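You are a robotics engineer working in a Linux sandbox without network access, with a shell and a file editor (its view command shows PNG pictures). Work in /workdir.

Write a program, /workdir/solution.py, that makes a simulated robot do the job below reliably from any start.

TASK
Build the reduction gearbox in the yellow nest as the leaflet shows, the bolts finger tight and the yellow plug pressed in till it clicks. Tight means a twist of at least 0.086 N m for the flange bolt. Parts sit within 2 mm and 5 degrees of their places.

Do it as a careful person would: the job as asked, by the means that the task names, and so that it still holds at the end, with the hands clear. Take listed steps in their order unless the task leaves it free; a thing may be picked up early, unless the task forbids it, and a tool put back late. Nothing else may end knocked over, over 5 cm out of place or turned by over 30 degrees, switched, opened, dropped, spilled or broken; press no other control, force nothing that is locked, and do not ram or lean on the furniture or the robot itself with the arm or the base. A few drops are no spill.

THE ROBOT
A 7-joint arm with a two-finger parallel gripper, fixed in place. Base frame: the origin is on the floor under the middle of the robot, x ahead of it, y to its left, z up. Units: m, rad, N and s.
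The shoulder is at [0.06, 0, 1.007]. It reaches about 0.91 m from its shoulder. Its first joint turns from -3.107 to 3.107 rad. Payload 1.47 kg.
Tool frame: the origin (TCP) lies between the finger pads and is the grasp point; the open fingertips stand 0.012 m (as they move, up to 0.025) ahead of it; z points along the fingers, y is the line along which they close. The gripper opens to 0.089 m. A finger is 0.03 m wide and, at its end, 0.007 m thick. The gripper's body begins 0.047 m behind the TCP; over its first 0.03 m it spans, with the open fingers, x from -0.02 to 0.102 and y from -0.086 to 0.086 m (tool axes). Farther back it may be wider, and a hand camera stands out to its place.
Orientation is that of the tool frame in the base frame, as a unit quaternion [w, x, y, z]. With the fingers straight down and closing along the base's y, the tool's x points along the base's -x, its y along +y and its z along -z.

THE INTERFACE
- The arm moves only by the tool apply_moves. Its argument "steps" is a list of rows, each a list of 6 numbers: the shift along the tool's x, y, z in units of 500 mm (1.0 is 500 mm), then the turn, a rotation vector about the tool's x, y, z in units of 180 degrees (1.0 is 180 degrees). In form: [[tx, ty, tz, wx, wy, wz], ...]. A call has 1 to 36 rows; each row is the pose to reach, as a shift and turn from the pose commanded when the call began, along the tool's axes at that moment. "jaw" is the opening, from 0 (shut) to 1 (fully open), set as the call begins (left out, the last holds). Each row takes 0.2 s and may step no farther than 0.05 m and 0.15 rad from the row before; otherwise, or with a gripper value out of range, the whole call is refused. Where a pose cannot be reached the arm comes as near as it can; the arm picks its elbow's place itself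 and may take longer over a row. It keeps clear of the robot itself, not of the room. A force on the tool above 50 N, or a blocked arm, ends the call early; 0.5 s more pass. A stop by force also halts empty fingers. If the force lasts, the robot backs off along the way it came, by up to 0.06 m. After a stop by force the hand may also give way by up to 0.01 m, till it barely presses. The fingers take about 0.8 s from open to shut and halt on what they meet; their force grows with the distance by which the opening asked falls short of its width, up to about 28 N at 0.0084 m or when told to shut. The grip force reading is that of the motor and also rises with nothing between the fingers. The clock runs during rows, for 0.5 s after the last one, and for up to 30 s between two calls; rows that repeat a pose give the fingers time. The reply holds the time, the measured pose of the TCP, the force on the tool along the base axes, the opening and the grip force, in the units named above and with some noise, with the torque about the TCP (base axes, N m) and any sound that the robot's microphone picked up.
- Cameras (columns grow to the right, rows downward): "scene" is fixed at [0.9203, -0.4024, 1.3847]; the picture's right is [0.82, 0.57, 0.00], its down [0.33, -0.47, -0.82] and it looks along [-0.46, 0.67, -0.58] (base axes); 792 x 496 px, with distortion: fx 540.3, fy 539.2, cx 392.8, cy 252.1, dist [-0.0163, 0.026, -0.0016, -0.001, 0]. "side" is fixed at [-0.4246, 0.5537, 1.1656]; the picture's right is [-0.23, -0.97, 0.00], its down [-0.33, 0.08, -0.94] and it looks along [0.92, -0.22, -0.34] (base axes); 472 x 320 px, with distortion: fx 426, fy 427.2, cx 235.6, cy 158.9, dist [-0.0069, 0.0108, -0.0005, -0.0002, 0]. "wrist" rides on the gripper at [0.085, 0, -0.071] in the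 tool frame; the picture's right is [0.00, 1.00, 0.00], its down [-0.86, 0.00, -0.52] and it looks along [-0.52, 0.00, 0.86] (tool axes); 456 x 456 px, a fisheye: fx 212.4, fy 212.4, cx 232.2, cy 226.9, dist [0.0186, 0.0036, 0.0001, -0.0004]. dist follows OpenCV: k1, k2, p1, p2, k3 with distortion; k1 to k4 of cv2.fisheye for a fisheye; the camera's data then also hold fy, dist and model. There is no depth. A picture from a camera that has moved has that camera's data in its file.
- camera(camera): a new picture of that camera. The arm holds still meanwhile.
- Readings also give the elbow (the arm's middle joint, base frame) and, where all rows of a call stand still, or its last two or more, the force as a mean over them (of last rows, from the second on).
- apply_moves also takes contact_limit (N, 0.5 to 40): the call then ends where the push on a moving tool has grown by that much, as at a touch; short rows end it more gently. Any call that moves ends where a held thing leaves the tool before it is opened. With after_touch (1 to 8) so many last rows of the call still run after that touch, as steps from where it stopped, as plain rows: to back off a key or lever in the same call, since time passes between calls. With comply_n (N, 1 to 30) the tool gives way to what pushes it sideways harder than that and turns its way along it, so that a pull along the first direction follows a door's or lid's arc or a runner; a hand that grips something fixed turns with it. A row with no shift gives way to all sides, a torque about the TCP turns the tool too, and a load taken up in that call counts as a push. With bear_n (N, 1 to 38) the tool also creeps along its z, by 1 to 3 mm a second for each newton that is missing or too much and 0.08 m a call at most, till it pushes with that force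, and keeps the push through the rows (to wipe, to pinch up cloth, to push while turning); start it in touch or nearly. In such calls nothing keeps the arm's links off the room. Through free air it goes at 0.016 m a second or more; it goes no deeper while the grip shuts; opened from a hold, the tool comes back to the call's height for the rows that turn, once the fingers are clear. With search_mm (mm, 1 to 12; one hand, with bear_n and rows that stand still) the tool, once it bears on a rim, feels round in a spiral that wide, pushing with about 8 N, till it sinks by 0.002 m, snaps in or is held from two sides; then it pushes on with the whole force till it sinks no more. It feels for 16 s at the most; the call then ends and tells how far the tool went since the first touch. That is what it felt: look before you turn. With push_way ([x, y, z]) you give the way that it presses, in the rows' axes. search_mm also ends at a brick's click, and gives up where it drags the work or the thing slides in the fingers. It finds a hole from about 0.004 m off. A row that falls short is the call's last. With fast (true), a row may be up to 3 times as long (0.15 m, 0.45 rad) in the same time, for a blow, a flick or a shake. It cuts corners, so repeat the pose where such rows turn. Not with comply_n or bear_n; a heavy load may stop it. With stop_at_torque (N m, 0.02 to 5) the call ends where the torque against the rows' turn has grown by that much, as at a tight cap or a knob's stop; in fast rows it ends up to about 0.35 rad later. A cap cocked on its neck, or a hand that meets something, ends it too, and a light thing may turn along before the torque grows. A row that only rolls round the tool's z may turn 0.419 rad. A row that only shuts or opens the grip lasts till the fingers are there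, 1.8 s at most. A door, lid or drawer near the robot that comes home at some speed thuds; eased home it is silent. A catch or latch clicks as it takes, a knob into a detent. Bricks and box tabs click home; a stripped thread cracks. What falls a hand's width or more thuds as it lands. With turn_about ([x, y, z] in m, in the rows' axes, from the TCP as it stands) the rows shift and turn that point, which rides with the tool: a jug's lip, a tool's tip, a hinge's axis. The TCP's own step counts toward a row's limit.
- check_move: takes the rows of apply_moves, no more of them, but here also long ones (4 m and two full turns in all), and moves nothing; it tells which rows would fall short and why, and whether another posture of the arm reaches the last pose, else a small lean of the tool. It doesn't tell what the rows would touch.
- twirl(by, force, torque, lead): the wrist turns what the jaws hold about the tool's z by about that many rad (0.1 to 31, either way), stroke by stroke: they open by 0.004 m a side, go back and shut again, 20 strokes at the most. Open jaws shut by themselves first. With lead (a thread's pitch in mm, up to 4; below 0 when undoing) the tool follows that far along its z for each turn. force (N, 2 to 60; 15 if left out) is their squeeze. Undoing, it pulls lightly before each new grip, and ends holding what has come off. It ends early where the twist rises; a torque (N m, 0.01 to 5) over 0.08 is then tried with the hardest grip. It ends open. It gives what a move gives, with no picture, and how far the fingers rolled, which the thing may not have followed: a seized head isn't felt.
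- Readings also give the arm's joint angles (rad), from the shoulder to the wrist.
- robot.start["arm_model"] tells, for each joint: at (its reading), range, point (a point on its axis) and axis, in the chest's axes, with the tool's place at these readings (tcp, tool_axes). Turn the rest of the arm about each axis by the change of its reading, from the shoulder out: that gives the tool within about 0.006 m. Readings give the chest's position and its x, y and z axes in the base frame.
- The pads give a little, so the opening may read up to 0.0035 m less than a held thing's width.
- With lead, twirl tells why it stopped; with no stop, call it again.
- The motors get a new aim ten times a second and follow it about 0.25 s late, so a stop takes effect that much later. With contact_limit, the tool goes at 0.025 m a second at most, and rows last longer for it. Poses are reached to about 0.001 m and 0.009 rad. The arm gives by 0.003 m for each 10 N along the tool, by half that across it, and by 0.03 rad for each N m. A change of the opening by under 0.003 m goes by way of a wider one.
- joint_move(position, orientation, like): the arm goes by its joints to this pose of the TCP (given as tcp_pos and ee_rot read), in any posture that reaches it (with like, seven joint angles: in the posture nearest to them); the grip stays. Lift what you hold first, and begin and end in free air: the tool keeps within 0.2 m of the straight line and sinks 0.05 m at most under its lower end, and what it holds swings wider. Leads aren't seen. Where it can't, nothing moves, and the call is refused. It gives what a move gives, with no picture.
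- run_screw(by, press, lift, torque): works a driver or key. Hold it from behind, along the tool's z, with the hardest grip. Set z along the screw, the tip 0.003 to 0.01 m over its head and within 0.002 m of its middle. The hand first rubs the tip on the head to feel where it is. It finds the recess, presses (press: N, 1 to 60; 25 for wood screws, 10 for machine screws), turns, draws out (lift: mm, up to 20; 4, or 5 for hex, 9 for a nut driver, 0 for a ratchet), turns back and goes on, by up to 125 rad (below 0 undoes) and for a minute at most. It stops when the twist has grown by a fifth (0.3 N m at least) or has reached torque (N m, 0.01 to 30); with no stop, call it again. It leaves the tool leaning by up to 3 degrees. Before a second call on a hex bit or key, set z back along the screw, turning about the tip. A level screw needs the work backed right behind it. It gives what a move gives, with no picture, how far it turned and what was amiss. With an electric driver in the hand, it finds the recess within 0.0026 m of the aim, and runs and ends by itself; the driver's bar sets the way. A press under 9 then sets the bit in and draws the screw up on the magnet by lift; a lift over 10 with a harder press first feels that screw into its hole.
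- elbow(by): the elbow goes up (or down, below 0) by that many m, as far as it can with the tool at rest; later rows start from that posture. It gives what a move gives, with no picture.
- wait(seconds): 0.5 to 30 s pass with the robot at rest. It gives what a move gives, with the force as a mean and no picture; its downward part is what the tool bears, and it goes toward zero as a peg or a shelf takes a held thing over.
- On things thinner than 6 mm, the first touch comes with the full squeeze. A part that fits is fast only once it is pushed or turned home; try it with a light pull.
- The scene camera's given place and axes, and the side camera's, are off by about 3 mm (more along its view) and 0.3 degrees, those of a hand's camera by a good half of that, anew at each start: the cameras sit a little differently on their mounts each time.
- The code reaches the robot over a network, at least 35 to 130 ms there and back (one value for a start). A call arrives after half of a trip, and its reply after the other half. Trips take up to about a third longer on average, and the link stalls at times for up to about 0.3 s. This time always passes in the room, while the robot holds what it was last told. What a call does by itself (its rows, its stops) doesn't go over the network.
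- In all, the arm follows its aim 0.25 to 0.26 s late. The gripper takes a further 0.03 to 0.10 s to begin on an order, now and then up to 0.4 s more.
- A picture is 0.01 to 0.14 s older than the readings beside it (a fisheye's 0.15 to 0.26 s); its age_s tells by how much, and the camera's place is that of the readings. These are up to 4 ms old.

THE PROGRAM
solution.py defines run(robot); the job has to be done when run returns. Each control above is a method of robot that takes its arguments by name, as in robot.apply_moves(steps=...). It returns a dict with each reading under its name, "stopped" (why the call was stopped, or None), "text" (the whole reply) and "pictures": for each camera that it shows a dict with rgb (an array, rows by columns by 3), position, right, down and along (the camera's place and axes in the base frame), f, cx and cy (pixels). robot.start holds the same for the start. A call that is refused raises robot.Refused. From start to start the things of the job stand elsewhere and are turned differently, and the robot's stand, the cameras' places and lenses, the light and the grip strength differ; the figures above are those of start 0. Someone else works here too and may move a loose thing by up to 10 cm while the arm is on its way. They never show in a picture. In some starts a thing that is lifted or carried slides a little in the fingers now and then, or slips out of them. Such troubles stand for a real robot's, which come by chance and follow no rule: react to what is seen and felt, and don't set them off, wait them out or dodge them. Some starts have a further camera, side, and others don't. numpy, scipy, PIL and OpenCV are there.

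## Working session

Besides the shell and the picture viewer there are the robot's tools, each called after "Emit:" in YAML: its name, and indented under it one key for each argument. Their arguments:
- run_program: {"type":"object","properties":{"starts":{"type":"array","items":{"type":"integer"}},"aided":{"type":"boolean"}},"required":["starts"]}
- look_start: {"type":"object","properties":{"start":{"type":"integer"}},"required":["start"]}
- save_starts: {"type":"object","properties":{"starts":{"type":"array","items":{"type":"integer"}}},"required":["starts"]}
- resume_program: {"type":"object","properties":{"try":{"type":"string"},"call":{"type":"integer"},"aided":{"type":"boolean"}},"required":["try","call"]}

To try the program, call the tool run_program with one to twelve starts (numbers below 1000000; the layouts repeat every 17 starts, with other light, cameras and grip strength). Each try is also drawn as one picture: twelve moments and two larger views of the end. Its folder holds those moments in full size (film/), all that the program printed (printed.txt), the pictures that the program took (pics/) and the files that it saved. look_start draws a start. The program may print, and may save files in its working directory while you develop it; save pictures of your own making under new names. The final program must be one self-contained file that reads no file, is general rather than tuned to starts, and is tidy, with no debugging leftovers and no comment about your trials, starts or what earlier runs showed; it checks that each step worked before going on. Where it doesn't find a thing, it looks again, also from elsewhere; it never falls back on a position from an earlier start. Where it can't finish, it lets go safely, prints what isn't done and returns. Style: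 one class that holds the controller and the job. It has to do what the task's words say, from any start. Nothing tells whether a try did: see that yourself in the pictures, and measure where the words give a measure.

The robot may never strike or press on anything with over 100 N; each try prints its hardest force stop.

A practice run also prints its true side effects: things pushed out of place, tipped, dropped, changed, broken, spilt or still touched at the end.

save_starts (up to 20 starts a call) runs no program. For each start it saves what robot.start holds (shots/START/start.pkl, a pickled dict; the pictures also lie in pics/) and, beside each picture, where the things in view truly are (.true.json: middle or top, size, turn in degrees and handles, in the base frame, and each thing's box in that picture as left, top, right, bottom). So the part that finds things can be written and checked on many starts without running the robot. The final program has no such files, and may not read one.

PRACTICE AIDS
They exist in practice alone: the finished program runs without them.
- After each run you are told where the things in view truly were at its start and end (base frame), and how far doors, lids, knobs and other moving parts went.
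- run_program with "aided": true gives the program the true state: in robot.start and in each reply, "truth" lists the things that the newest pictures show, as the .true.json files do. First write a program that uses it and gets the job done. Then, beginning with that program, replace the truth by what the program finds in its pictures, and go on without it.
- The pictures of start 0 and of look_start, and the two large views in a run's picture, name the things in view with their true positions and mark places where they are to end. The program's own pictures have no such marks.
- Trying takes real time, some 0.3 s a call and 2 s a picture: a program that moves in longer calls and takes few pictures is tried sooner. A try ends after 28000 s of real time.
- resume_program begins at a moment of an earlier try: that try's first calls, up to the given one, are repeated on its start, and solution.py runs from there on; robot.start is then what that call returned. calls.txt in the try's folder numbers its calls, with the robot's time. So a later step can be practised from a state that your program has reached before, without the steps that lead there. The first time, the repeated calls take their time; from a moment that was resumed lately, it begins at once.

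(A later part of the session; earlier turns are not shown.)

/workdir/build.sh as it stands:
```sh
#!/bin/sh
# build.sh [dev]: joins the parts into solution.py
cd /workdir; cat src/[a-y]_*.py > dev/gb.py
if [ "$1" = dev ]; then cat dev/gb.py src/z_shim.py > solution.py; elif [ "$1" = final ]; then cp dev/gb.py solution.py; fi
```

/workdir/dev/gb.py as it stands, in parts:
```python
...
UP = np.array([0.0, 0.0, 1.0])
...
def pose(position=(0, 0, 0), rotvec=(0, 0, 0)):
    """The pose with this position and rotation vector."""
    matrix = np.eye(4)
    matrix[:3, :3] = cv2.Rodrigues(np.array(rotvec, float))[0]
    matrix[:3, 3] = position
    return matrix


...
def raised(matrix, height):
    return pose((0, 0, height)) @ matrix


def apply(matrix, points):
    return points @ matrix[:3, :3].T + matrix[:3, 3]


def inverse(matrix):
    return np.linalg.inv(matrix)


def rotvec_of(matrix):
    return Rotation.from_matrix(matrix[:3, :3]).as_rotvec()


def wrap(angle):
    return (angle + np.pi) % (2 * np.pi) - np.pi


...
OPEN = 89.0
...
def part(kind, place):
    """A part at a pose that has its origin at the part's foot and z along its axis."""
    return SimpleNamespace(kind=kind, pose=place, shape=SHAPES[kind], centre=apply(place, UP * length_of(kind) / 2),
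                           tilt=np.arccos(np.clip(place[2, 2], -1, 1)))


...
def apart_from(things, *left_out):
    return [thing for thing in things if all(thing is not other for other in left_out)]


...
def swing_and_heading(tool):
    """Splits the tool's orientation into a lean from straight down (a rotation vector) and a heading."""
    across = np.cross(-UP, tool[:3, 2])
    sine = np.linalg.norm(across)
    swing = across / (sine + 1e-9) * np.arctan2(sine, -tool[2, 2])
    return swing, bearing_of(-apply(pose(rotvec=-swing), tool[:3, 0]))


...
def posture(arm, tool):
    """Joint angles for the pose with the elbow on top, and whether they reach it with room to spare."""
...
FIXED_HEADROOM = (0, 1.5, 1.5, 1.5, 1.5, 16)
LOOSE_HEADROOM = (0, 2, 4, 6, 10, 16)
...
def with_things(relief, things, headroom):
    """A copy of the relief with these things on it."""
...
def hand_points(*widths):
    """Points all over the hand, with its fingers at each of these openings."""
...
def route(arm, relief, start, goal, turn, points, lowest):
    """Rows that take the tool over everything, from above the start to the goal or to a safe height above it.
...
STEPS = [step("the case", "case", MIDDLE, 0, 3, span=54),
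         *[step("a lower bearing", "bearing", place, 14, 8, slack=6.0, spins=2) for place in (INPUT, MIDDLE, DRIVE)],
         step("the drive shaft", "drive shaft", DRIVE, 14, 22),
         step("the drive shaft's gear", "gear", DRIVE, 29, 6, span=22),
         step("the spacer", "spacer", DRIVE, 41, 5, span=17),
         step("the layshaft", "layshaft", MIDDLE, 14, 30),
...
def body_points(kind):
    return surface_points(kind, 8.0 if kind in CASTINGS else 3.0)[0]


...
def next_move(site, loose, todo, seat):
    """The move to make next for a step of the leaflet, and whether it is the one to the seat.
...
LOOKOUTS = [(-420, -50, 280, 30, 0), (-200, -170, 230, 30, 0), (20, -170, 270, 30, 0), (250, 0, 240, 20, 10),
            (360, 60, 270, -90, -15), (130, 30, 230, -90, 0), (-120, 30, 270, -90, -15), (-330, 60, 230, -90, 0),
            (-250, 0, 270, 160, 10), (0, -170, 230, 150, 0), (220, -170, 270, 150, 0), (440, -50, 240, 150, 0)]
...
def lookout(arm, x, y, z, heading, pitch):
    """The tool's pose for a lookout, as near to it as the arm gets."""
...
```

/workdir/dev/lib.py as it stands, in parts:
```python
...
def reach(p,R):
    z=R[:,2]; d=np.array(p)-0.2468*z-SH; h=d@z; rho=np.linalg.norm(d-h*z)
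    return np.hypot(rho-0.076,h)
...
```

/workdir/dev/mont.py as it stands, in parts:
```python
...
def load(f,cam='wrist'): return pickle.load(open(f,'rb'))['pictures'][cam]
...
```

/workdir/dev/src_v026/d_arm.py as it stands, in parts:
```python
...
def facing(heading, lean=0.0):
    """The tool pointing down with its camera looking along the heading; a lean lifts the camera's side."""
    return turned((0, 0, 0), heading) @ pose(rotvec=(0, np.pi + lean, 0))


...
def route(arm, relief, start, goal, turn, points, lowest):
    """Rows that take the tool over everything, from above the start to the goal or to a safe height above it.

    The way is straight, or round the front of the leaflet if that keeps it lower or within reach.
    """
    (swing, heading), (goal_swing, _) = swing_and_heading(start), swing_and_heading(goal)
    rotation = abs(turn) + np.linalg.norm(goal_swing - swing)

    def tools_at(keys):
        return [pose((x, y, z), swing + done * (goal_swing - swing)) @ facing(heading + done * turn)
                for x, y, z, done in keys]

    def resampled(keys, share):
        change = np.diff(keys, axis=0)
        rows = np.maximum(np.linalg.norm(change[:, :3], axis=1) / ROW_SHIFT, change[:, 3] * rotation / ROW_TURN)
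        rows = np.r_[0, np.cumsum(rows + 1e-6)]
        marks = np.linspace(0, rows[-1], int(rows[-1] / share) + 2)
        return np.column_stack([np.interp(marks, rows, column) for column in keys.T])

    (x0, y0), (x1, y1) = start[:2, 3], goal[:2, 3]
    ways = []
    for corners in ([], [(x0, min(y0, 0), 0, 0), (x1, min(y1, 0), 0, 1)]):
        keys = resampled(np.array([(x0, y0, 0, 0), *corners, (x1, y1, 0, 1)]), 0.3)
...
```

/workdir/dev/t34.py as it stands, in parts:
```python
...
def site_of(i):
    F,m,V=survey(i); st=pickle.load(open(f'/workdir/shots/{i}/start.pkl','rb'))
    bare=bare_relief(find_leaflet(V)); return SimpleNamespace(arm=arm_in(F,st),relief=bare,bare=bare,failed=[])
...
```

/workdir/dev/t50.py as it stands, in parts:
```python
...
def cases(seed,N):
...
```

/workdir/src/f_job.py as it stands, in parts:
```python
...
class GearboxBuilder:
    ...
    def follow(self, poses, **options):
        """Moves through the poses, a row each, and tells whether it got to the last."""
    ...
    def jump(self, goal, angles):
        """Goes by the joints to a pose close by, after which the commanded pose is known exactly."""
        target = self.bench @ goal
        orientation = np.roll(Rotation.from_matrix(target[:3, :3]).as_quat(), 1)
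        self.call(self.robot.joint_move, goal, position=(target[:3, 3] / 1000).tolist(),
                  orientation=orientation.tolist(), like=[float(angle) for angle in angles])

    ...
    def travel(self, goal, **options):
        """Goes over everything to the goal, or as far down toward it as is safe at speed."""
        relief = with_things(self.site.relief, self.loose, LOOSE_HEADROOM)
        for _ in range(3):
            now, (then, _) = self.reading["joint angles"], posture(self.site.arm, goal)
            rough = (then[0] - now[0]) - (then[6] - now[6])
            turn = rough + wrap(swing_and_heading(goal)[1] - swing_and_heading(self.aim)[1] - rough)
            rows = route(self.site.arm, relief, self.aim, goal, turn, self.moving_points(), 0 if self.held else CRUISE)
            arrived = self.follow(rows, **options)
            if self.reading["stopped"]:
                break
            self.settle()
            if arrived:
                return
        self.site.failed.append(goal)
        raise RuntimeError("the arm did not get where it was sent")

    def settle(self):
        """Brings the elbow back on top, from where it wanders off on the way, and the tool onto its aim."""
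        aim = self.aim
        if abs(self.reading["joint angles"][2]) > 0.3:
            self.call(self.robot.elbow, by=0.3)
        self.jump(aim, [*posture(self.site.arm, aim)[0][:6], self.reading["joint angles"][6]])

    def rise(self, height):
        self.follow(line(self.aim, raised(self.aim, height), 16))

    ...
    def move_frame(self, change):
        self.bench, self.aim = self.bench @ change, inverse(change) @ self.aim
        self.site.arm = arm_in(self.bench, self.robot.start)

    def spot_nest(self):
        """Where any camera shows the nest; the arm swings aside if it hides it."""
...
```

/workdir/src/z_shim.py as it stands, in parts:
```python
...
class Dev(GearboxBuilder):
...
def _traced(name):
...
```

```bash
cd /workdir && cat src/c_vision.py | sed -n '150,375p'
```

```text
    return sorted(showing, key=lambda view: np.linalg.norm(view.pose[:3, 3] - point))[:count]


def probes_for(view, thing, occluders, coloured):
    """Points on the thing at which to ask the view for edges and for colour."""
    points, strokes = outline(view, thing, occluders)
    if len(points) < 3:
        return None
    lengths = np.hypot(*np.array(project(view, points + strokes / 2)) - project(view, points - strokes / 2))
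    rows, columns, patch, colours, size = silhouette(view, thing, 300)
    colours[~in_sight(view, patch)] = HOLE
    rated = (view.cues[-1, rows, columns] != 0) & (colours != HOLE) if coloured else np.zeros(len(rows), bool)
    return SimpleNamespace(view=view, points=np.vstack([points, patch] if coloured else [points]).astype(np.float32),
                           normals=(edge_normals(view, points, strokes) * lengths[:, None]).astype(np.float32),
                           colours=colours, size=size, area=size * rated.sum(), edge=lengths.sum())


def evidence(probes, motions):
    """For each motion of the probed thing, how many pixels agree in colour and how many in edges."""
    area, edge = np.zeros(len(motions)), np.zeros(len(motions))
    for probe in probes:
        view, count = probe.view, len(probe.normals)
        matrix = (inverse(view.pose) @ motions).astype(np.float32)
        local = matrix[:, :3, :3] @ probe.points.T + matrix[:, :3, 3:]
        u, v = distort(view.lens, local[:, 0], local[:, 1], local[:, 2])
        edge += sample(view.edges, (u[:, :count], v[:, :count]))[..., :2].reshape(len(u), -1) @ probe.normals.ravel()
        if len(probe.points) > count:
            rows, columns = view.mask.shape
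            pixels = u[:, count:], v[:, count:].clip(0, rows - 1) + rows * probe.colours
            area += probe.size * sample(view.cues.reshape(-1, columns), pixels).sum(1)
    return area, edge


def fit(views, thing, spread, axes=None, occluders=(), colour_weight=1.0, trials=60, passes=2):
    """Moves the thing to where the views show it best.

    spread is how far it may be off, as a shift along and a turn about each of the axes.
    The result carries a score, and how well colour and edges agree (1 is fully).
    """
    random = np.random.default_rng(0)
    spread = np.array(spread, float)
    for _ in range(passes):
        probes = list(filter(None, (probes_for(view, thing, occluders, colour_weight > 0) for view in views)))
        pivot = np.eye(4) if axes is None else axes.copy()
        pivot[:3, 3] = thing.centre
        best, deviation = np.zeros(6), spread
        for _ in range(5):
            steps = best + deviation * random.standard_normal((trials, 6)) * (np.arange(trials) > 0)[:, None]
            motions = np.tile(np.eye(4), (trials, 1, 1))
            motions[:, :3, :3], motions[:, :3, 3] = Rotation.from_rotvec(steps[:, 3:]).as_matrix(), steps[:, :3]
            motions = pivot @ motions @ inverse(pivot)
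            area, edge = evidence(probes, motions)
            order = np.argsort(-colour_weight * area - 2 * edge, kind="stable")
            best = steps[order[0]]
            deviation = 0.2 * deviation + 0.8 * np.sqrt(((steps[order[1:7]] - best) ** 2).mean(0))
        thing, spread = moved(thing, motions[order[0]]), spread / 3
    thing.area, thing.edge = sum(probe.area for probe in probes) + 1e-6, sum(probe.edge for probe in probes) + 1e-6
    thing.colour, thing.edges = area[order[0]] / thing.area, edge[order[0]] / thing.edge
    thing.score = colour_weight * thing.area * (thing.colour - 0.25) + 2 * thing.edge * (thing.edges - 0.15)
    return thing


def surface_points(kind, spacing):
    """Points all over a part, with their colours."""
    points, colours = [], []
    for x, y, radius, bottom, top, colour in SHAPES[kind]:
        for z in np.linspace(bottom, top, int((top - bottom) / spacing) + 2):
            for circle in np.arange(radius, 0, -spacing) if z in (bottom, top) else [radius]:
                points.append((x, y, z) + circle * ring(max(3, int(2 * np.pi * circle / spacing))))
                colours += [colour] * len(points[-1])
    return np.vstack(points), np.array(colours)


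def resting_poses(kind):
    """The ways a part may rest at the origin of a level surface."""
    if kind in CASTINGS:
        return [turned((0, 0, 0), yaw) for yaw in np.radians(np.arange(0, 360, 10))]
    poses = [np.eye(4)]
    if kind == "drive shaft":
        poses.append(pose((0, 0, -11.7)))                     # in its hole in the plate
    if kind.endswith("shaft"):
        poses.append(pose((0, 0, 12)))                        # on top of a flat part
    if kind in ("plug", "bolt"):
        poses.append(pose((0, 0, length_of(kind)), (np.pi, 0, 0)))
    if kind in ON_ITS_SIDE:
        poses += [turned((0, 0, 0), yaw) @ on_its_side(kind) for yaw in np.radians(np.arange(0, 360, 15))]
    return poses


def templates(kind):
    """Resting poses, with points inside the part in each, their colours, and its volume."""
    random = np.random.default_rng(0)
    x, y, radius, bottom, top, colour = SHAPES[kind].T
    low, high = np.array([(x - radius).min(), (y - radius).min(), 0]), \
        np.array([(x + radius).max(), (y + radius).max(), top.max()])
    points = random.uniform(low, high, (1500, 3))
    within = (np.hypot(points[:, :1] - x, points[:, 1:2] - y) < radius) & (points[:, 2:] > bottom) \
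        & (points[:, 2:] < top)
    colours = colour[(within * np.arange(len(x))).argmax(1)].astype(int)
    solid = np.flatnonzero(within.any(1) & (colours != HOLE))
    chosen = solid[:120 if kind in CASTINGS else 60]
    poses = resting_poses(kind)
    return poses, np.array([apply(place, points[chosen]) for place in poses]), colours[chosen], \
        np.prod(high - low) * len(solid) / len(points)


TEMPLATES = {kind: templates(kind) for kind in SHAPES}


def occupancy(views, points, channels):
    """How strongly the views agree that these points lie inside something, for each channel of cues."""
    total, weight = 0.0, 0.5
    for view in views:
        pixels = project(view, points)
        nearness = np.minimum(2, 280.0 ** 2 / ((points - view.pose[:3, 3].astype(np.float32)) ** 2).sum(-1))
        cues = np.stack([sample(view.cues[channel], pixels) for channel in [-1, *channels]])
        total = total + nearness * (cues[1:] + 0.5 * cues[1:].clip(None, 0))
        weight = weight + nearness * abs(cues[0])
    return total / weight


def guesses(views, spot, kinds, step):
    """For each kind, its likeliest upright and other resting poses that would cover the spot."""
    rise = 5.0
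    span = int(max(map(extent_of, kinds), default=0) * 2 / step) + 8
    line = np.arange(-span, span + 1) * step
    z, y, x = np.meshgrid(np.arange(2.5, 100, rise), line + spot[1], line + spot[0], indexing="ij")
    volume = occupancy(views, np.stack([x, y, z], -1).astype(np.float32), [*range(RED + 1)])[[*range(RED + 1), STEEL]]
    found = []
    for kind in kinds:
        poses, points, colours, size = TEMPLATES[kind]
        near = int(extent_of(kind) / step) + 2
        rows, columns = np.mgrid[-near:near + 1, -near:near + 1].reshape(2, -1)
        seeds = np.column_stack([spot[0] + columns * step, spot[1] + rows * step, 0 * rows])
        seeds[:, 2] = support_height(seeds[:, 0], seeds[:, 1])
        rated = []
        for place, inner in zip(poses, points):
            cells = np.round(inner[:, :2] / step).astype(int)
            covering = np.ones((2 * span + 1,) * 2, np.uint8)
            covering[span - cells[:, 1], span - cells[:, 0]] = 0
            covering = cv2.distanceTransform(covering, cv2.DIST_L2, 3)[span + rows, span + columns] * step < 10
            layers = ((seeds[covering, 2:] + inner[:, 2]) / rise).astype(int).clip(0, len(z) - 1)
            means = volume[colours, layers, span + rows[covering, None] + cells[:, 1],
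                           span + columns[covering, None] + cells[:, 0]].mean(1)
            east, north, _ = seeds[covering][means >= means.max() - 0.02].mean(0)
            thing = part(kind, pose((east, north, support_height(east, north))) @ place)
            thing.score = size * means.max().clip(0) ** 2
            if means.max() > 0.12:
                rated.append(thing)
        distinct = []
        for thing in sorted(rated, key=lambda thing: (thing.tilt > 0.1, -thing.score)):
            if all(np.linalg.norm(rotvec_of(inverse(thing.pose) @ other.pose)) > 0.8
                   or thing.tilt + other.tilt < 0.1 and kind not in CASTINGS for other in distinct) \
                    and sum(other.tilt > 0.1 or kind in CASTINGS for other in distinct) < 2 + (kind in CASTINGS):
                distinct.append(thing)
        found += distinct
    return found


def freedom(thing, shift):
    """How a resting part may be off from where it was thought to be."""
    upright = abs(thing.pose[2, 2]) > 0.9 and thing.kind not in CASTINGS
    return shift, shift, 0, 0, 0, 0 if upright else 1.5 * shift / extent_of(thing.kind)


def unexplained(views):
    """A map of the bench that is high where something stands on it, with its x and y."""
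    x, y = np.meshgrid(np.arange(TABLE[0] - 60, TABLE[2] + 60, 3.0), np.arange(TABLE[1], TABLE[3], 3.0))
    points = np.array([np.dstack([x, y, support_height(x, y) + z]) for z in (6, 17)], np.float32)
    strength = cv2.GaussianBlur(occupancy(views, points, [-1])[0].max(0).clip(0), (0, 0), 2.0)
    return (strength + cv2.GaussianBlur(strength, (0, 0), 6.0)) * np.where(abs(x) > TABLE[2] + 15, 0.25, 1), x, y


def merit(thing):
    return thing.edges + 0.3 * min(thing.colour, 1)


def identify(views, spot, kinds):
    """The part that best explains what the views show at the spot, or None."""
    rivals = guesses(views, spot, [kind for kind in kinds if kind in CASTINGS], 6.0) \
        + guesses(views, spot, [kind for kind in kinds if kind not in CASTINGS], 3.0)
    rivals.sort(key=lambda thing: -thing.score * (3 if thing.tilt < 0.1 else 1))
    for count, shown, shift in ((10, 3, 2.5), (3, 5, 1.0)):
        rivals = [fit(views[:shown], thing, freedom(thing, shift), passes=1) for thing in rivals[:count]]
        rivals.sort(key=lambda thing: -thing.score)
    if not rivals or rivals[0].score < 200:
        return None
    best = rivals[0]
    if best.edges < 0.4:                                      # it may lean on something
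        leaning = fit(views, best, (2, 2, 2, 0.1, 0.1, 0.05), trials=200)
        best = leaning if leaning.score > 1.15 * best.score else best
    return best if best.colour > 0.3 and merit(best) > 0.38 else None


def detect(views, known, wanted):
    """Finds loose parts, at most as many of each kind as wanted, beside the known ones."""
    def short_of(things):
        return [kind for kind in wanted if sum(thing.kind == kind for thing in things) < wanted[kind]]

    found = []
    for any_number in (True, False):
        bare, barren = [without(view, known + found) for view in views], []
        strength, x, y = unexplained(bare)
        while short_of(found) and len(barren) < 12:
            for spot in barren:
                strength[np.hypot(x - spot[0], y - spot[1]) < 16] = 0
            peak = strength.argmax()
            if strength.flat[peak] < 0.1:
                break
            spot = np.array([x.flat[peak], y.flat[peak], 10])
            near = nearest_views(bare, spot, 5)
            kinds = [kind for kind in wanted if kind in short_of(found)
                     or any_number and wanted[kind] and kind not in CASTINGS]
            thing = identify(near, spot, kinds) if near else None
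            if thing is None:
                barren.append(spot)
                continue
            found.append(thing)
            for index, view in enumerate(bare):
                bare[index] = without(view, [thing])
            strength, x, y = unexplained(bare)
        found = [thing for kind in wanted for thing in
                 sorted((thing for thing in found if thing.kind == kind), key=merit, reverse=True)[:wanted[kind]]]
        if not short_of(found):
            break
    return found
```

```bash
cd /workdir && tail -22 runs/029_start3/log.txt | sed 's/  */ /g; s/mean force.*\]//' | cut -c1-260
```

```text
 sight plug[-44.3 -87.8 0. ] tilt0 c0.99 e0.50 a1521 => plug[-44.5 -88. 0. ] tilt0 true-seen None
 fit has_left case[-219.1 -135.9 0. ] tilt0 c2.00 e0.39 a64
 fit has_left bearing[ 70.1 -127.4 0. ] tilt0 c1.24 e0.47 a540
 fit has_left bearing[ -97.2 -162.5 0. ] tilt0 c0.00 e0.00 a0
 fit has_left spacer[ -9.7 -137.1 0. ] tilt0 c0.00 e0.00 a0
 fit has_left input shaft[-168.6 -32.9 0. ] tilt0 c0.84 e0.34 a1200
 . 169 {'steps': 1} [ -50.9 -105.6 89.8] h-110 lean55 err[-0. 0.1 0.5] w34.7 F[-0.4 -0.1 -0.3] j[ 1.2 0.3 0. 2.3 -1.9 0.7 2.5] 
 . 172 {'steps': 14, 'contact_limit': 5.0} [ -51.7 -105.5 29.8] h-110 lean55 err[-0.8 0.2 0.5] w34.7 F[ 0.6 -1.1 0.5] j[ 1.2 0.5 0.1 2.3 -2. 0.8 2.7] 
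 . 173 {'steps': 1, 'jaw': 0.0} [ -51.6 -105.6 29.9] h-110 lean55 err[-0.7 0.1 0.6] w24.5 F[-0.1 -0.5 0.3] j[ 1.2 0.5 0.1 2.3 -2. 0.8 2.7] 
> set_down [ 196.7 -102.7 12.5]
 . 180 {'steps': 30} [ 149.6 -123.5 62. ] h63 lean37 err[-0.1 0.9 -0.4] w24.5 F[-0.3 -0.1 0.3] j[-0.1 0.4 0.7 2.2 -3. -0. 0. ] 
 . 182 {'steps': 10} [ 209.5 -129.9 51.5] h115 lean35 err[0.4 0.1 0. ] w24.5 F[-0.9 1.1 0.2] j[-0.4 0.7 0.8 2. -3.1 -0.3 -1. ] 
 . 185 {'by': 0.3} [ 209.5 -129.8 51.8] h115 lean35 err w24.5 F[-0.8 0.4 -0.2] j[ 0.1 0.5 0.1 2.2 -1.7 -0.5 -2.4] out of reach, approached as far as the arm can: row 1
 . 185 jump{} [ 209.5 -129.8 51.8] h115 lean35 err[0.4 0.2 0.3] w24.5 F[-0.8 0.4 -0.2] j[ 0.1 0.5 0.1 2.2 -1.7 -0.5 -2.4] out of reach, approached as far as the arm can: row 1
 !! the robot refused a move: it found no way there; nothing moved
> free_hand
 > set_down [ 200. -110. 0.]
 . 192 {'steps': 30} [ 192.6 -124.6 50.8] h-59 lean42 err[-0.5 -0. -0.9] w24.5 F[-0.8 -0.9 0.1] j[ 1.1 0.5 -0.1 2.5 0.9 -0.6 -1.3] 
 . 195 {'steps': 15} [ 185.1 -122.3 49.7] h-140 lean55 err[-0.4 -0.1 -0.2] w24.5 F[-0.6 -0.6 0.5] j[ 1.1 0.7 0. 2.3 1.3 -0.9 -0.2] 
 . 195 jump{} [ 185.1 -122.3 49.7] h-140 lean55 err[-0.4 -0.1 -0.2] w24.5 F[-0.6 -0.6 0.5] j[ 1.1 0.7 0. 2.3 1.3 -0.9 -0.2] 
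 !! the robot refused a move: it found no way there; nothing moved
 !! the robot refused a move: it found no way there; nothing moved
```

```bash
cd /workdir && sed -n '1,150p' src/c_vision.py
```

```text
# --------------------------------------------------------------- seeing parts

TABLE_TINT = np.array([-0.18, -0.15])     # log(red / green) and log(blue / green) of the table
FIXTURES = [SimpleNamespace(pose=np.eye(4), shape=np.array([(*cylinder, HOLE)], np.float32)) for cylinder in
            posts(POSTS, 7.2, NEST_TOP, POST_TOP - 1) + posts([(155.5, 31), (368.5, 31)], 4.5, 21, PLATE_TOP)
            + posts([(317, 19)], 7, 21, PLATE_TOP) + [(x, y, radius + 0.5, z - 1, z) for x, y, z, radius in MARKS]]


def ramp(value, start, end):
    return ((value - start) / (end - start)).clip(0, 1)


def disc(radius):
    return cv2.getStructuringElement(cv2.MORPH_ELLIPSE, (2 * radius + 1,) * 2)


def covered_by(view, things, margin):
    """Mask of the pixels that the things cover, widened by a margin."""
    mask = np.zeros_like(view.mask)
    for thing in things:
        rows, columns, _, _, _ = silhouette(view, thing)
        mask[rows, columns] = 1
    return cv2.dilate(mask, disc(margin))


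def find_leaflet(views):
    """The rectangle that the leaflet's stand takes up: where no view shows the green table."""
    step = 2.0
    x, y = np.meshgrid(np.arange(-400, 400, step), np.arange(50, 300, step))
    green = np.zeros(x.shape, np.float32)
    for view in views:
        pixels = project(view, np.dstack([x, y, 0 * x]))
        logs = np.log(sample(view.lens["rgb"], pixels) + 6.0)
        green = np.maximum(green, ramp(logs[..., 1] - logs[..., 0], 0.05, 0.11) * sample(view.mask, pixels))
    border, width = 6, int(LEAFLET_WIDTH / step)
    pattern = np.ones((50, width + 2 * border), np.float32)
    pattern[border:, border:-border] = -1
    _, _, _, (column, row) = cv2.minMaxLoc(cv2.matchTemplate(green.astype(np.float32), pattern, cv2.TM_CCORR))
    left, front = float(x[0, column + border]), float(y[row + border, 0])
    return left - 4, front - 4, left + LEAFLET_WIDTH + 2, TABLE[3] + 5.0


def backgrounds(view, stand):
    """Masks of the plain surfaces (table, nest, plate and the two side tables) and of the nest's label."""
    directions = view.rays @ view.pose[:3, :3].T.astype(np.float32)
    slopes = directions[..., :2] / np.minimum(directions[..., 2:], -1e-3)
    east, north, above = (float(value) for value in view.pose[:3, 3])

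    def within(rectangle, *heights):
        return np.any([inside(rectangle, east + slopes[..., 0] * (z - above), north + slopes[..., 1] * (z - above))
                       for z in map(float, heights)], 0)

    left, front, right, back = TABLE
    leaflet = np.any([within((stand[0], stand[1] + z / LEAFLET_SLOPE, *stand[2:]), z)
                      for z in np.arange(0, min(LEAFLET_TOP, above - 1), 12.0).tolist()], 0)
    plate = within(PLATE, *np.linspace(0, PLATE_TOP, 5))
    nest = within(NEST, *np.linspace(0, NEST_TOP, 4))
    masks = [within(TABLE, 0) & ~plate & ~nest, within(NEST, NEST_TOP) & ~plate, within(PLATE, PLATE_TOP),
             within((left - 200, front, left - 7, back), 0), within((right + 7, front, right + 200, back), 0) & ~plate]
    return [cv2.erode((mask & ~leaflet).astype(np.uint8), disc(2)) > 0 for mask in masks], within(LABEL, NEST_TOP)


def add_cues(view, stand, known):
    """Rates each pixel, per colour, from -1 (plain surface) over 0 (can't tell) to 1 or more (a part)."""
    logs = np.log(cv2.GaussianBlur(view.lens["rgb"].astype(np.float32), (0, 0), 0.5) + 6)
    tint, light = logs[..., ::2] - logs[..., 1:2], logs.mean(2)
    usable = (view.mask > 0) & (covered_by(view, FIXTURES, 1) == 0)
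    bare = usable & (covered_by(view, known, 2) == 0)
    odd, level, rated = np.zeros_like(light), np.zeros_like(light), np.zeros_like(usable)
    balance, table_light = np.zeros(2, np.float32), np.median(light[usable])
    surfaces, label = backgrounds(view, stand)
    for index, mask in enumerate(surfaces):
        if (mask & bare).sum() < 100:
            continue
        usual_tint, usual_light = np.median(tint[mask & bare], 0), np.median(light[mask & bare])
        tolerance = 0.65 if index == 1 else 0.03 + 0.26 * np.linalg.norm(usual_tint)      # the nest glares
        odd[mask] = np.linalg.norm(tint[mask] - usual_tint, axis=1) / tolerance
        level[mask] = light[mask] - usual_light
        rated |= mask & usable
        if index == 0:
            balance, table_light = (usual_tint - TABLE_TINT).astype(np.float32), usual_light
    plain = (rated & bare & (odd < 0.6) & (abs(level) < 0.45)).astype(np.float32)
    level -= cv2.blur(level * plain, (41, 41)) / (cv2.blur(plain, (41, 41)) + 0.02)
    level[surfaces[2]] *= 1.8                                 # the plate is very even
    level[label], odd[label] = 0.7 * level[label].clip(None, 0), 0
    presence = (2 * ramp(np.sqrt(odd ** 2 + (level / 0.33) ** 2), 0.45, 1.45) - 1) * rated
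    red, blue = np.moveaxis(tint - balance, 2, 0)
    dark, golden = ramp(np.minimum(level, light - table_light), -0.3, -0.8), ramp(blue, -0.22, -0.38)
    ruddy = ramp(red, 0.12, 0.24) * (1 - golden)
    steel = 1 - (0.9 * golden * (1 - dark) + 0.6 * ruddy) * ~surfaces[1]           # steel mirrors the nest
    likeness = [steel, 1.4 * dark - 0.1, 0.3 + 0.9 * golden, 1.6 * ramp(blue, -0.45, -0.85) - 0.1,
                0.3 + 1.7 * ruddy, steel]
    view.cues = np.stack([np.where(presence > 0, presence * like, presence) for like in likeness]
                         + [0 * presence, presence]).astype(np.float32)


def without(view, things):
    """The view with all evidence of these things taken out."""
    keep = covered_by(view, things, 2) == 0
    if keep[view.mask > 0].all():
        return view
    return SimpleNamespace(**{**vars(view), "cues": view.cues * keep, "edges": view.edges * keep[..., None]})


def in_sight(view, points):
    """Which of the points neither the nest nor the plate hides."""
    eye, visible = view.pose[:3, 3], np.ones(len(points), bool)
    for slab, top in ((NEST, NEST_TOP), (PLATE, PLATE_TOP)):
        x, y, _ = (points + (eye - points) * (top - points[:, 2:]) / (eye[2] - points[:, 2:])).T
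        visible &= (points[:, 2] > top - 1) | ~inside(slab, x, y)
    return visible


def outline(view, thing, occluders):
    """The visible edges of the thing, as points and the short strokes that they stand for."""
    eye = apply(inverse(thing.pose), view.pose[:3, 3])
    spacing = 3.0 if thing.kind in CASTINGS else 2.0
    points, strokes, owners = [], [], []
    for index, (x, y, radius, bottom, top, _) in enumerate(thing.shape):
        around = ring(int(2 * np.pi * radius / spacing))
        for z in (bottom, top):
            points.append((x, y, z) + radius * around)
            strokes.append(spacing * np.cross(UP, around))
        towards = eye[:2] - (x, y)
        heights = np.arange(bottom + spacing / 2, top, spacing)[:, None]
        for side in (-1, 1):
            angle = bearing_of(towards) + side * np.arccos(min(1, radius / np.hypot(*towards)))
            points.append((x + radius * np.cos(angle), y + radius * np.sin(angle), 0) + heights * UP)
            strokes.append(spacing * UP + 0 * heights)
        owners += [index] * (2 * len(around) + 2 * len(heights))
    points, strokes, owner = np.vstack(points), np.vstack(strokes), thing.shape[owners]
    x, y, radius, bottom, top, colour = thing.shape.T
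    merged = (np.hypot(points[:, :1] - x, points[:, 1:2] - y) < radius - 0.05) & (owner[:, 5:] == colour) \
        & (points[:, 2:] >= bottom) & (points[:, 2:] <= top)
    points, strokes = apply(thing.pose, points[~merged.any(1)]), strokes[~merged.any(1)] @ thing.pose[:3, :3].T
    sight = points - view.pose[:3, 3]
    distance = np.linalg.norm(sight, axis=1)
    visible = (sample(view.edges, project(view, points))[:, 2] > 0.99) & in_sight(view, points)
    for other in [thing, *occluders]:
        visible &= distance_to(other, view.pose[:3, 3], sight / distance[:, None])[0] > distance - 0.8
    return points[visible], strokes[visible]


def nearest_views(views, point, count):
    """The views, so many at most, that show this point from closest."""
    showing = [view for view in views if sample(view.mask, project(view, point[None]))[0]
               and (point - view.pose[:3, 3]) @ view.pose[:3, 2] > 0]
    return sorted(showing, key=lambda view: np.linalg.norm(view.pose[:3, 3] - point))[:count]
```

```bash
cd /workdir && grep -l "refused" runs/*/log.txt runs/*/printed.txt; python3 - <<'EOF'
import re,glob
for f in sorted(glob.glob('/workdir/runs/0[12]*/log.txt')):
    J=[[float(v) for v in m.split()] for m in re.findall(r' j\[([^\]]*)\]',open(f).read())]
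    J=[j for j in J if len(j)==7]
    if J and (min(j[5] for j in J)<0.35 or max(abs(j[4]) for j in J)>2.3): print(f.split('/')[3],'min j6',min(j[5] for j in J),'max|j5|',max(abs(j[4]) for j in J),'n(|j5|>1.5)',sum(abs(j[4])>1.5 for j in J))
EOF
grep -n "^LEAFLET" src/a_base.py; grep -n "> shove" -A12 runs/029_start1/log.txt | sed 's/  */ /g; s/ j\[[^]]*\]//; s/mean force.*\]//' | cut -c1-170 | head -30
```

```text
runs/029_start15/log.txt
runs/029_start3/log.txt
runs/029_start3/printed.txt
020_start0 min j6 0.1 max|j5| 1.0 n(|j5|>1.5) 0
020_start15 min j6 0.3 max|j5| 1.6 n(|j5|>1.5) 2
020_start4 min j6 0.3 max|j5| 0.7 n(|j5|>1.5) 0
020_start8 min j6 0.3 max|j5| 0.8 n(|j5|>1.5) 0
021_start11 min j6 0.3 max|j5| 0.7 n(|j5|>1.5) 0
021_start13 min j6 0.3 max|j5| 0.7 n(|j5|>1.5) 0
021_start32 min j6 0.3 max|j5| 1.6 n(|j5|>1.5) 2
023_start34 min j6 0.1 max|j5| 1.0 n(|j5|>1.5) 0
023_start41 min j6 0.3 max|j5| 1.3 n(|j5|>1.5) 0
023_start68 min j6 0.1 max|j5| 1.0 n(|j5|>1.5) 0
023_start72 min j6 0.3 max|j5| 0.7 n(|j5|>1.5) 0
023_start76 min j6 0.3 max|j5| 0.8 n(|j5|>1.5) 0
024_start100 min j6 0.3 max|j5| 1.6 n(|j5|>1.5) 2
024_start78 min j6 0.3 max|j5| 1.6 n(|j5|>1.5) 3
024_start80 min j6 0.3 max|j5| 1.5 n(|j5|>1.5) 0
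028_start145 min j6 -0.2 max|j5| 2.0 n(|j5|>1.5) 9
029_start1 min j6 0.1 max|j5| 1.4 n(|j5|>1.5) 0
029_start15 min j6 -0.1 max|j5| 3.1 n(|j5|>1.5) 27
029_start3 min j6 -0.9 max|j5| 3.1 n(|j5|>1.5) 11
029_start5 min j6 0.2 max|j5| 2.3 n(|j5|>1.5) 18
029_start8 min j6 -0.2 max|j5| 1.8 n(|j5|>1.5) 12
33:LEAFLET_WIDTH, LEAFLET_SLOPE, LEAFLET_TOP = 420.0, 1.73, 265.0
736: > shove dowel
737- . 779 {'steps': 18, 'jaw': 0.0} [126. 18.5 82.7] h180 lean0 err[-0.5 1.4 -3.5] w0.0 F[ 0.6 -0.1 0.7] 
738- . 780 jump{} [126.3 17.6 86.6] h180 lean0 err[-0.2 0.4 0.4] w0.0 F[-0.3 0.1 -0.8] 
739- . 781 {'steps': 2} [126.5 17.3 86.3] h180 lean0 err[-0.1 0.1 0.1] w0.0 F[-0.1 0.6 -0.3] 
740- pic63
741- fit has_left dowel[137.1 -26. 6. ] tilt90 c0.84 e0.44 a188
742- . 785 {'steps': 14, 'contact_limit': 5.0} [127. 17.1 26.6] h180 lean0 err[ 0.5 -0.1 0.4] w0.0 F[ 0.1 -0.2 0.8] 
743- . 791 {'steps': 27, 'contact_limit': 5.0} [ 126.2 -109.9 25.2] h180 lean0 err[-0.4 -0.1 -1. ] w0.0 F[0.7 0.1 0.4] 
744- . 792 {'steps': 1} [ 126.8 -107. 25.3] h180 lean0 err[ 0.2 -0.1 -0.9] w0.0 F[0.6 1.3 0.3] 
745- !! a dowel is not to be seen, or lay where it could not be taken
746-> free_hand
747- . 794 {'steps': 8} [ 126.4 -106.2 151. ] h180 lean0 err[-0.1 0.7 1. ] w0.0 F[ 0.1 -0.3 0.2] 
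748-> tour
--
995: > shove plug
996- . 1103 {'steps': 18, 'jaw': 0.0} [ -9. -93.1 104.5] h-0 lean0 err[-0.6 -0.5 -4.5] w0.1 F[ 0.1 0.4 -0.1] 
997- . 1104 jump{} [ -8.3 -92.1 108.9] h-0 lean0 err[ 0.1 0.5 -0.1] w0.1 F[-0.8 -0.1 0.3] 
998- . 1105 {'steps': 2} [ -8.4 -92.1 108.7] h-0 lean0 err[-0. 0.5 -0.3] w0.1 F[-0.1 0.6 0.4] 
999- pic90
1000- fit has_left plug[-46.9 -88. 12.5] tilt90 c1.25 e0.54 a684
1001- . 1110 {'steps': 18, 'contact_limit': 5.0} [ -8.2 -92.9 26.7] h-0 lean0 err[ 0.2 -0.3 0.5] w0.1 F[-0.1 -0.6 0.7] 
1002- . 1117 {'steps': 35, 'contact_limit': 5.0} [-174.4 -93.1 26.8] h-0 lean0 err[ 0.9 -0.5 0.6] w0.1 F[ 0.1 -0.3 0.9] 
1003- . 1118 {'steps': 1} [-172.2 -92.9 27. ] h-0 lean0 err[ 0.2 -0.3 0.8] w0.1 F[-0.3 -0.1 -0.4] 
1004- !! the plug is not to be seen, or lay where it could not be taken
1005-> free_hand
1006- . 1120 {'steps': 8} [-171.5 -92.7 149.4] h-0 lean0 err[ 0.9 -0.1 -0.6] w0.1 F[-0.1 -0.7 0.3] 
1007-> tour
```

```bash
cd /workdir && cat > dev/t54.py <<'EOF'
# collect reorientation moves (start tool, goal tool) from simulated landings
from t50 import *
M=[]; t0=time.time()
for i,site,k,todo,t,loose,src in cases(int(sys.argv[1]),12):
    loose=loose+[t]; case=pose((0,0,12))
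    if time.time()-t0>480: break
    for n in range(4):
        mv,final=next_move(site,loose,todo,case@todo.seat)
        if mv is None: break
        M.append((i,k,mv.thing.kind,mv.start,mv.target,mv.hold.tool,mv.hold.width,[(o.kind,o.pose) for o in apart_from(loose,mv.thing)]))
        if final: break
        loose=apart_from(loose,mv.thing)+[part(mv.thing.kind,mv.target)]
pickle.dump(M,open(f'data/moves{sys.argv[1]}.pkl','wb')); print(len(M))
EOF
(timeout 570 python3 dev/t54.py 3 & timeout 570 python3 dev/t54.py 4 & wait)
```

```text
97
144
```

```bash
cd /workdir && cat > dev/t55.py <<'EOF'
from t34 import *
import gb
def track(arm,angles,tool,iters=8):
    angles=angles.copy(); free=[0,1,3,4,5,6]
    for _ in range(iters):
        motion,axes,points=np.eye(4),[],[]
        for axis,point,change in zip(arm.axes,arm.points,angles-arm.at):
            axes.append(motion[:3,:3]@axis); points.append(apply(motion,point)); turn=pose(rotvec=axis*change); motion=motion@pose(point-apply(turn,point))@turn
        r=motion@arm.tool; e=np.r_[tool[:3,3]-r[:3,3],300*rotvec_of(tool@inverse(r))]
        if np.linalg.norm(e)<1: break
        J=np.c_[np.cross(axes,r[:3,3]-points),300*np.array(axes)].T[:,free]
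        c=np.linalg.solve(J.T@J+100*np.eye(6),J.T@e); angles[free]+=c*min(1,.3/abs(c).max())
    return angles
def leg(site,rel,a,b,pts,low):
    now,then=posture(site.arm,a)[0],posture(site.arm,b)[0]; rough=(then[0]-now[0])-(then[6]-now[6])
    turn=rough+wrap(swing_and_heading(b)[1]-swing_and_heading(a)[1]-rough)
    rows=route(site.arm,rel,a,b,turn,pts,low); J=[now]
    for r in rows: J.append(track(site.arm,J[-1],r))
    J=np.array(J); return J[:,5].min(),abs(J[:,4]).max(),abs(J[:,6]).max(),len(rows),J[0,4:].round(1),J[-1,4:].round(1),then[4:].round(1)
M=[m for f in glob.glob('data/moves*.pkl') for m in pickle.load(open(f,'rb'))]; sites={}; case=pose((0,0,12)); out=[]
for i,k,kind,s,t,tool,w,L in M:
    if i not in sites: sites={i:site_of(i)}
    site=sites[i]; a,b=s@tool,t@tool
    if min(-a[2,2],-b[2,2])>.97: continue
    rel=with_things(with_things(site.bare,[part(x.kind,case@x.seat) for x in STEPS[:k]],FIXED_HEADROOM),[part(*o) for o in L],LOOSE_HEADROOM)
    P=np.vstack([hand_points(w),apply(inverse(tool),body_points(kind))]); H=hand_points(0,40,OPEN); L0=lookout(site.arm,*LOOKOUTS[-1])
    for name,r in (('go',leg(site,rel,L0,raised(a,60),H,150)),('carry',leg(site,rel,a,raised(b,20),P,0)),('back',leg(site,rel,raised(b,70),lookout(site.arm,*LOOKOUTS[0]),H,150))):
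        out.append((name,*r[:4]))
        if (r[0]<.1 or r[1]>2.9 or r[2]>3.1) and len(sys.argv)>1: print(name,i,kind,np.round(r[:4],2),*r[4:],a[:3,3].round(),a[:3,2].round(1),b[:3,3].round(),b[:3,2].round(1))
for name in ('go','carry','back'):
    A=np.array([o[1:] for o in out if o[0]==name]); print(name,len(A),'j6<0',(A[:,0]<0).sum(),'j6<.15',(A[:,0]<.15).sum(),'j5>2.9',(A[:,1]>2.9).sum(),'j7>3.1',(A[:,2]>3.1).sum(),'rows',A[:,3].mean().round(1))
EOF
python3 dev/t55.py v | tail -24
```

```text
carry 13 dowel [-0.04  1.82  2.75 27.  ] [ 1.8  0.8 -2.8] [-0.7  1.  -0.7] [-0.7  1.  -0.7] [ 299. -193.   31.] [ 0.   0.8 -0.6] [ 211. -114.   31.] [ 0.4 -0.4 -0.8]
carry 13 bolt [-0.94  2.52  1.07 25.  ] [-1.6  0.3 -1. ] [-1.4 -0.9  0.1] [ 1.8  0.8 -2.7] [ 238. -155.   32.] [ 0.5  0.1 -0.9] [ 214. -144.   50.] [-0.1  0.8 -0.6]
back 13 bolt [ 0.08  1.64  2.48 28.  ] [ 1.6  0.8 -2.5] [-0.   1.2 -1.5] [-0.   1.2 -1.5] [ 238. -155.   32.] [ 0.5  0.1 -0.9] [ 214. -144.   50.] [-0.1  0.8 -0.6]
carry 8 layshaft [ 0.02  1.49  2.8  24.  ] [-1.   0.8 -1. ] [ 1.4  1.1 -2.7] [ 1.4  1.1 -2.7] [-283.  -65.   31.] [ 0.3  0.5 -0.8] [-140. -100.   32.] [-0.9  0.  -0.5]
carry 8 layshaft [ 0.02  1.49  2.8  24.  ] [-1.   0.8 -1. ] [ 1.4  1.1 -2.7] [ 1.4  1.1 -2.7] [-283.  -65.   31.] [ 0.3  0.5 -0.8] [-140. -100.   32.] [-0.9  0.  -0.5]
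carry 0 bolt [-0.03  1.8   3.44 28.  ] [0.7 0.3 1.9] [-1.6  1.1  2.7] [-1.6  1.1  2.7] [ 269. -157.   31.] [ 0.   0.4 -0.9] [  38. -138.   48.] [ 0.9  0.3 -0.4]
go 99 j6<0 0 j6<.15 1 j5>2.9 0 j7>3.1 0 rows 28.3
carry 99 j6<0 3 j6<.15 5 j5>2.9 0 j7>3.1 1 rows 25.5
back 99 j6<0 0 j6<.15 5 j5>2.9 0 j7>3.1 0 rows 27.6
```

```bash
cd /workdir && python3 - <<'EOF'
p='src/d_arm.py'; s=open(p).read()
s=s.replace('''    The way is straight, or round the front of the leaflet if that keeps it lower or within reach.
    """
    (swing, heading), (goal_swing, _) = swing_and_heading(start), swing_and_heading(goal)
    rotation = abs(turn) + np.linalg.norm(goal_swing - swing)

    def tools_at(keys):
        return [pose((x, y, z), swing + done * (goal_swing - swing)) @ facing(heading + done * turn)
                for x, y, z, done in keys]
''','''    The way is straight, or round the front of the leaflet if that keeps it lower or within reach.
    Between two different leans the tool passes through the upright, so that the wrist does not flip.
    """
    (swing, heading), (goal_swing, _) = swing_and_heading(start), swing_and_heading(goal)
    swings = np.array([swing, swing * (np.linalg.norm(goal_swing - swing) < 0.3), goal_swing])
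    swung = np.r_[0, np.cumsum(np.linalg.norm(np.diff(swings, axis=0), axis=1) + 1e-6)]
    rotation = abs(turn) + swung[-1]

    def tools_at(keys):
        return [pose((x, y, z), [np.interp(done * swung[-1], swung, column) for column in swings.T])
                @ facing(heading + done * turn) for x, y, z, done in keys]
''')
open(p,'w').write(s)
EOF
./build.sh; python3 dev/t55.py v | tail -24
```

```text
back 13 bolt [ 0.08  1.64  2.48 28.  ] [ 1.6  0.8 -2.5] [-0.   1.2 -1.5] [-0.   1.2 -1.5] [ 238. -155.   32.] [ 0.5  0.1 -0.9] [ 214. -144.   50.] [-0.1  0.8 -0.6]
go 99 j6<0 0 j6<.15 1 j5>2.9 0 j7>3.1 0 rows 28.3
carry 99 j6<0 0 j6<.15 1 j5>2.9 0 j7>3.1 0 rows 28.2
back 99 j6<0 0 j6<.15 5 j5>2.9 0 j7>3.1 0 rows 27.6
```

```bash
cd /workdir && grep -n "refused" -B7 -A14 runs/029_start15/log.txt | sed 's/  */ /g; s/mean force.*\]//; s/ F\[[^]]*\]//' | cut -c1-200 | head -50
```

```text
135- . 176 {'steps': 15, 'contact_limit': 5.0} [ 142.7 -143.6 31.1] h140 lean35 err[ 0.5 0.4 -0.3] w31.1 j[ 0.5 -0. -0. 2.8 1.5 0.6 0.6] 
136- . 178 {'steps': 1, 'jaw': 0.0} [ 142.7 -143.6 31.1] h140 lean35 err[ 0.5 0.4 -0.3] w20.8 j[ 0.5 -0. -0. 2.8 1.5 0.6 0.6] 
137-> set_down [297.1 105.5 10.5]
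138- . 185 {'steps': 34} [220.8 -3.2 75.6] h-31 lean33 err[-0.4 1.1 -0.3] w20.8 j[ 1.4 0.4 -0.7 2.2 2.7 -0.1 2.5] 
139- . 188 {'steps': 20} [241.6 31.1 75.1] h-75 lean40 err[-31. -55.3 25.7] w20.8 j[ 1.6 0.6 -0.9 2.1 3.1 -0.1 3. ] out of reach, approached as far as the arm can: row 8 (row 8: joint 5, 7 at its end 
140- . 188 {'by': 0.3} [241.9 31. 75.1] h-75 lean40 err w20.8 j[ 1.6 0.6 -0.9 2.1 3.1 -0.1 3. ] out of reach, approached as far as the arm can: row 1
141- . 188 jump{} [241.9 31. 75.1] h-75 lean40 err[ 0.3 -0.1 0. ] w20.8 j[ 1.6 0.6 -0.9 2.1 3.1 -0.1 3. ] out of reach, approached as far as the arm can: row 1
142: !! the robot refused a move: it found no way there; nothing moved
143-> free_hand
144- > set_down [ 128.2 -131.9 0. ]
145- . 196 {'steps': 30} [ 162.7 -107.8 120.2] h97 lean30 err[ 0. 1. -1.3] w20.8 j[ 0.8 -0.4 -0.3 2.9 0.8 0.4 2. ] 
146- . 198 {'steps': 9} [ 142.3 -142.9 88. ] h140 lean35 err[-0.4 1.2 -1.2] w20.8 j[ 1.1 -0.4 -0.7 2.9 0.9 0.4 1.1] 
147- . 199 {'by': 0.3} [ 142.4 -142.7 88.1] h140 lean35 err w20.8 j[ 0.8 -0.3 -0.4 2.9 1.1 0.5 1. ] out of reach, approached as far as the arm can: row 1
148- . 200 jump{} [ 142.7 -144.2 88.9] h140 lean35 err[-0. -0.1 -0.3] w20.8 j[ 0.5 -0.3 -0. 2.9 1.1 0.6 0.9] 
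149- . 203 {'steps': 12, 'contact_limit': 3.0} [ 143. -144. 35.] h140 lean35 err[ 0.3 0.1 -0.1] w20.8 j[ 0.5 -0. -0.1 2.8 1.5 0.6 0.6] 
150- . 205 {'steps': 5, 'contact_limit': 3.0} [ 142.9 -144. 30.9] h140 lean35 err[0.2 0.1 1.3] w20.8 j[ 0.5 -0. -0.1 2.8 1.5 0.6 0.6] stopped in row 5: the force on the tool changed by as much as was 
151- > let_go
152- . 206 {'steps': 1, 'jaw': 0.31} [ 142.9 -144. 30.9] h140 lean35 err[0. 0. 0.] w27.9 j[ 0.5 -0. -0.1 2.8 1.5 0.6 0.6] 
153- . 208 {'steps': 5} [ 144.2 -143.7 100.7] h140 lean35 err[ 1.3 0.3 -0.2] w27.9 j[ 0.5 -0.3 -0. 2.9 1.1 0.6 1. ] 
154- . 209 {'steps': 2} [ 144.4 -143.5 100.6] h140 lean35 err[ 1.5 0.5 -0.3] w27.9 j[ 0.5 -0.3 -0. 2.9 1.1 0.6 1. ] 
155- pic17
156- fit sight spacer[ 128.5 -133. 0. ] tilt0 c1.05 e0.59 a765
```

```bash
cd /workdir && python3 - <<'EOF'
p='src/f_job.py'; s=open(p).read()
s=s.replace('''                break
            self.settle()
            if arrived:
                return
''','''                break
            if self.reading["joint angles"][5] < 0:
                self.unflip()
                continue
            self.settle()
            if arrived:
                return
''')
s=s.replace('''    def rise(self, height):''','''    def unflip(self):
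        """Brings back a wrist that has bent over the wrong way, high above the front of the bench."""
        self.rise(max(250 - self.aim[2, 3], 1))
        goal = lookout(self.site.arm, self.aim[0, 3], -150, 350, 30, 0)
        self.jump(goal, posture(self.site.arm, goal)[0])

    def rise(self, height):''')
open(p,'w').write(s)
EOF
cat > dev/hook.py <<'EOF'
def hook(robot):
    b=Dev(robot); b.move_frame(b.spot_nest()); b.tours=1; S=b.site.arm.shoulder; n=0
    for r,az,side,lean in ((430,1.2,1,.95),(480,1.9,-1,.95),(400,1.5,1,1.1),(460,1.0,-1,1.0),(500,1.6,1,.9)):
        p=np.array([S[0]+r*np.cos(az),min(S[1]+r*np.sin(az),-40),150.])
        def T(dirn,h):
            w=np.array([np.cos(dirn),np.sin(dirn),0]); return pose(p,np.cross(-UP,w)*lean)@facing(h)
        a,c=T(az+side*.9,az+np.pi+side*.5),T(az-side*.9,az+np.pi+side*.5)
        try:
            b.travel(a); way=[T(az+side*.9*f,az+np.pi+side*.5) for f in np.linspace(1,-1,16)]; b.follow(way)
            j=np.round(b.reading['joint angles'],1); b.travel(raised(c,1)); print(j,'->',np.round(b.reading['joint angles'],1))
        except RuntimeError as e: print('E',e,np.round(b.reading['joint angles'],1))
_traced('unflip')
EOF
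./build.sh dev
```

```text
(no output)
```

Emit:
run_program:
  starts: [3]
  aided: true

```text
start 3: the program ran to its end; ended at 197 s after 55 calls; force stops 0; side effects: none; picture: runs/030_start3/film.png
truly, at the start (base frame, m): lower reducer case middle [0.159, 0.568, 0.743], turned -49.0 degrees; reducer cover middle [0.27, 0.719, 0.757], turned -48.0 degrees; sealed ball bearing middle [0.368, 0.368, 0.736], turned 138.0 degrees; sealed ball bearing middle [0.68, 0.389, 0.736], turned 133.0 degrees; sealed ball bearing middle [0.225, 0.461, 0.736], turned -95.0 degrees; sealed ball bearing middle [0.405, 0.299, 0.736], turned -30.0 degrees; sealed ball bearing middle [0.491, 0.226, 0.736], turned -114.0 degrees; sealed ball bearing middle [0.569, 0.199, 0.736], turned -9.0 degrees; splined input shaft middle [0.267, 0.603, 0.774], turned -172.0 degrees; short layshaft middle [0.73, 0.308, 0.759], turned 23.0 degrees; plain drive shaft middle [0.646, 0.297, 0.784], turned -45.0 degrees; reducer gear middle [0.13, 0.767, 0.736], turned -59.0 degrees; reducer gear middle [0.028, 0.665, 0.736], turned -141.0 degrees; brass spacer tube middle [0.305, 0.417, 0.739], turned 52.0 degrees; black dowel middle [0.468, 0.593, 0.741], turned -123.0 degrees; black dowel middle [0.456, 0.497, 0.753], turned 80.0 degrees
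truly, at the end (base frame, m): lower reducer case middle [0.159, 0.568, 0.743], turned -49.0 degrees; reducer cover middle [0.27, 0.719, 0.757], turned -48.0 degrees; sealed ball bearing middle [0.368, 0.368, 0.736], turned 138.0 degrees; sealed ball bearing middle [0.68, 0.389, 0.736], turned 133.0 degrees; sealed ball bearing middle [0.225, 0.461, 0.736], turned -95.0 degrees; sealed ball bearing middle [0.405, 0.299, 0.736], turned -30.0 degrees; sealed ball bearing middle [0.491, 0.226, 0.736], turned -114.0 degrees; sealed ball bearing middle [0.569, 0.199, 0.736], turned -9.0 degrees; splined input shaft middle [0.267, 0.603, 0.774], turned -172.0 degrees; short layshaft middle [0.73, 0.308, 0.759], turned 23.0 degrees; plain drive shaft middle [0.646, 0.297, 0.784], turned -45.0 degrees; reducer gear middle [0.13, 0.767, 0.736], turned -59.0 degrees; reducer gear middle [0.028, 0.665, 0.736], turned -141.0 degrees; brass spacer tube middle [0.305, 0.417, 0.739], turned 52.0 degrees; black dowel middle [0.468, 0.593, 0.741], turned -123.0 degrees; black dowel middle [0.456, 0.497, 0.753], turned 80.0 degrees
[-1.2 -0.8  2.   2.2  2.7 -0.5 -2.7] -> [ 0.7 -0.1  0.1  2.6 -1.4  0.9  1. ]
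[-0.7  1.4  1.4  2.4 -1.   0.5  0.8] -> [ 0.7  0.1  0.1  2.4  1.4  0.9 -0.9]
[ 3.1 -0.9 -1.9  2.9  0.7 -1.7 -1.4] -> [ 1.1 -0.1  0.1  2.7 -1.5  1.1  1.1]
[-1.   0.7  0.8  2.2 -2.1 -0.7  2.1] -> [-0.   0.  -0.1  2.5  1.5  0.9 -1. ]
[ 1.8  0.6 -0.6  2.   2.2 -0.7 -2.4] -> [ 1.1  0.1  0.   2.3 -1.4  0.8  0.8]
```

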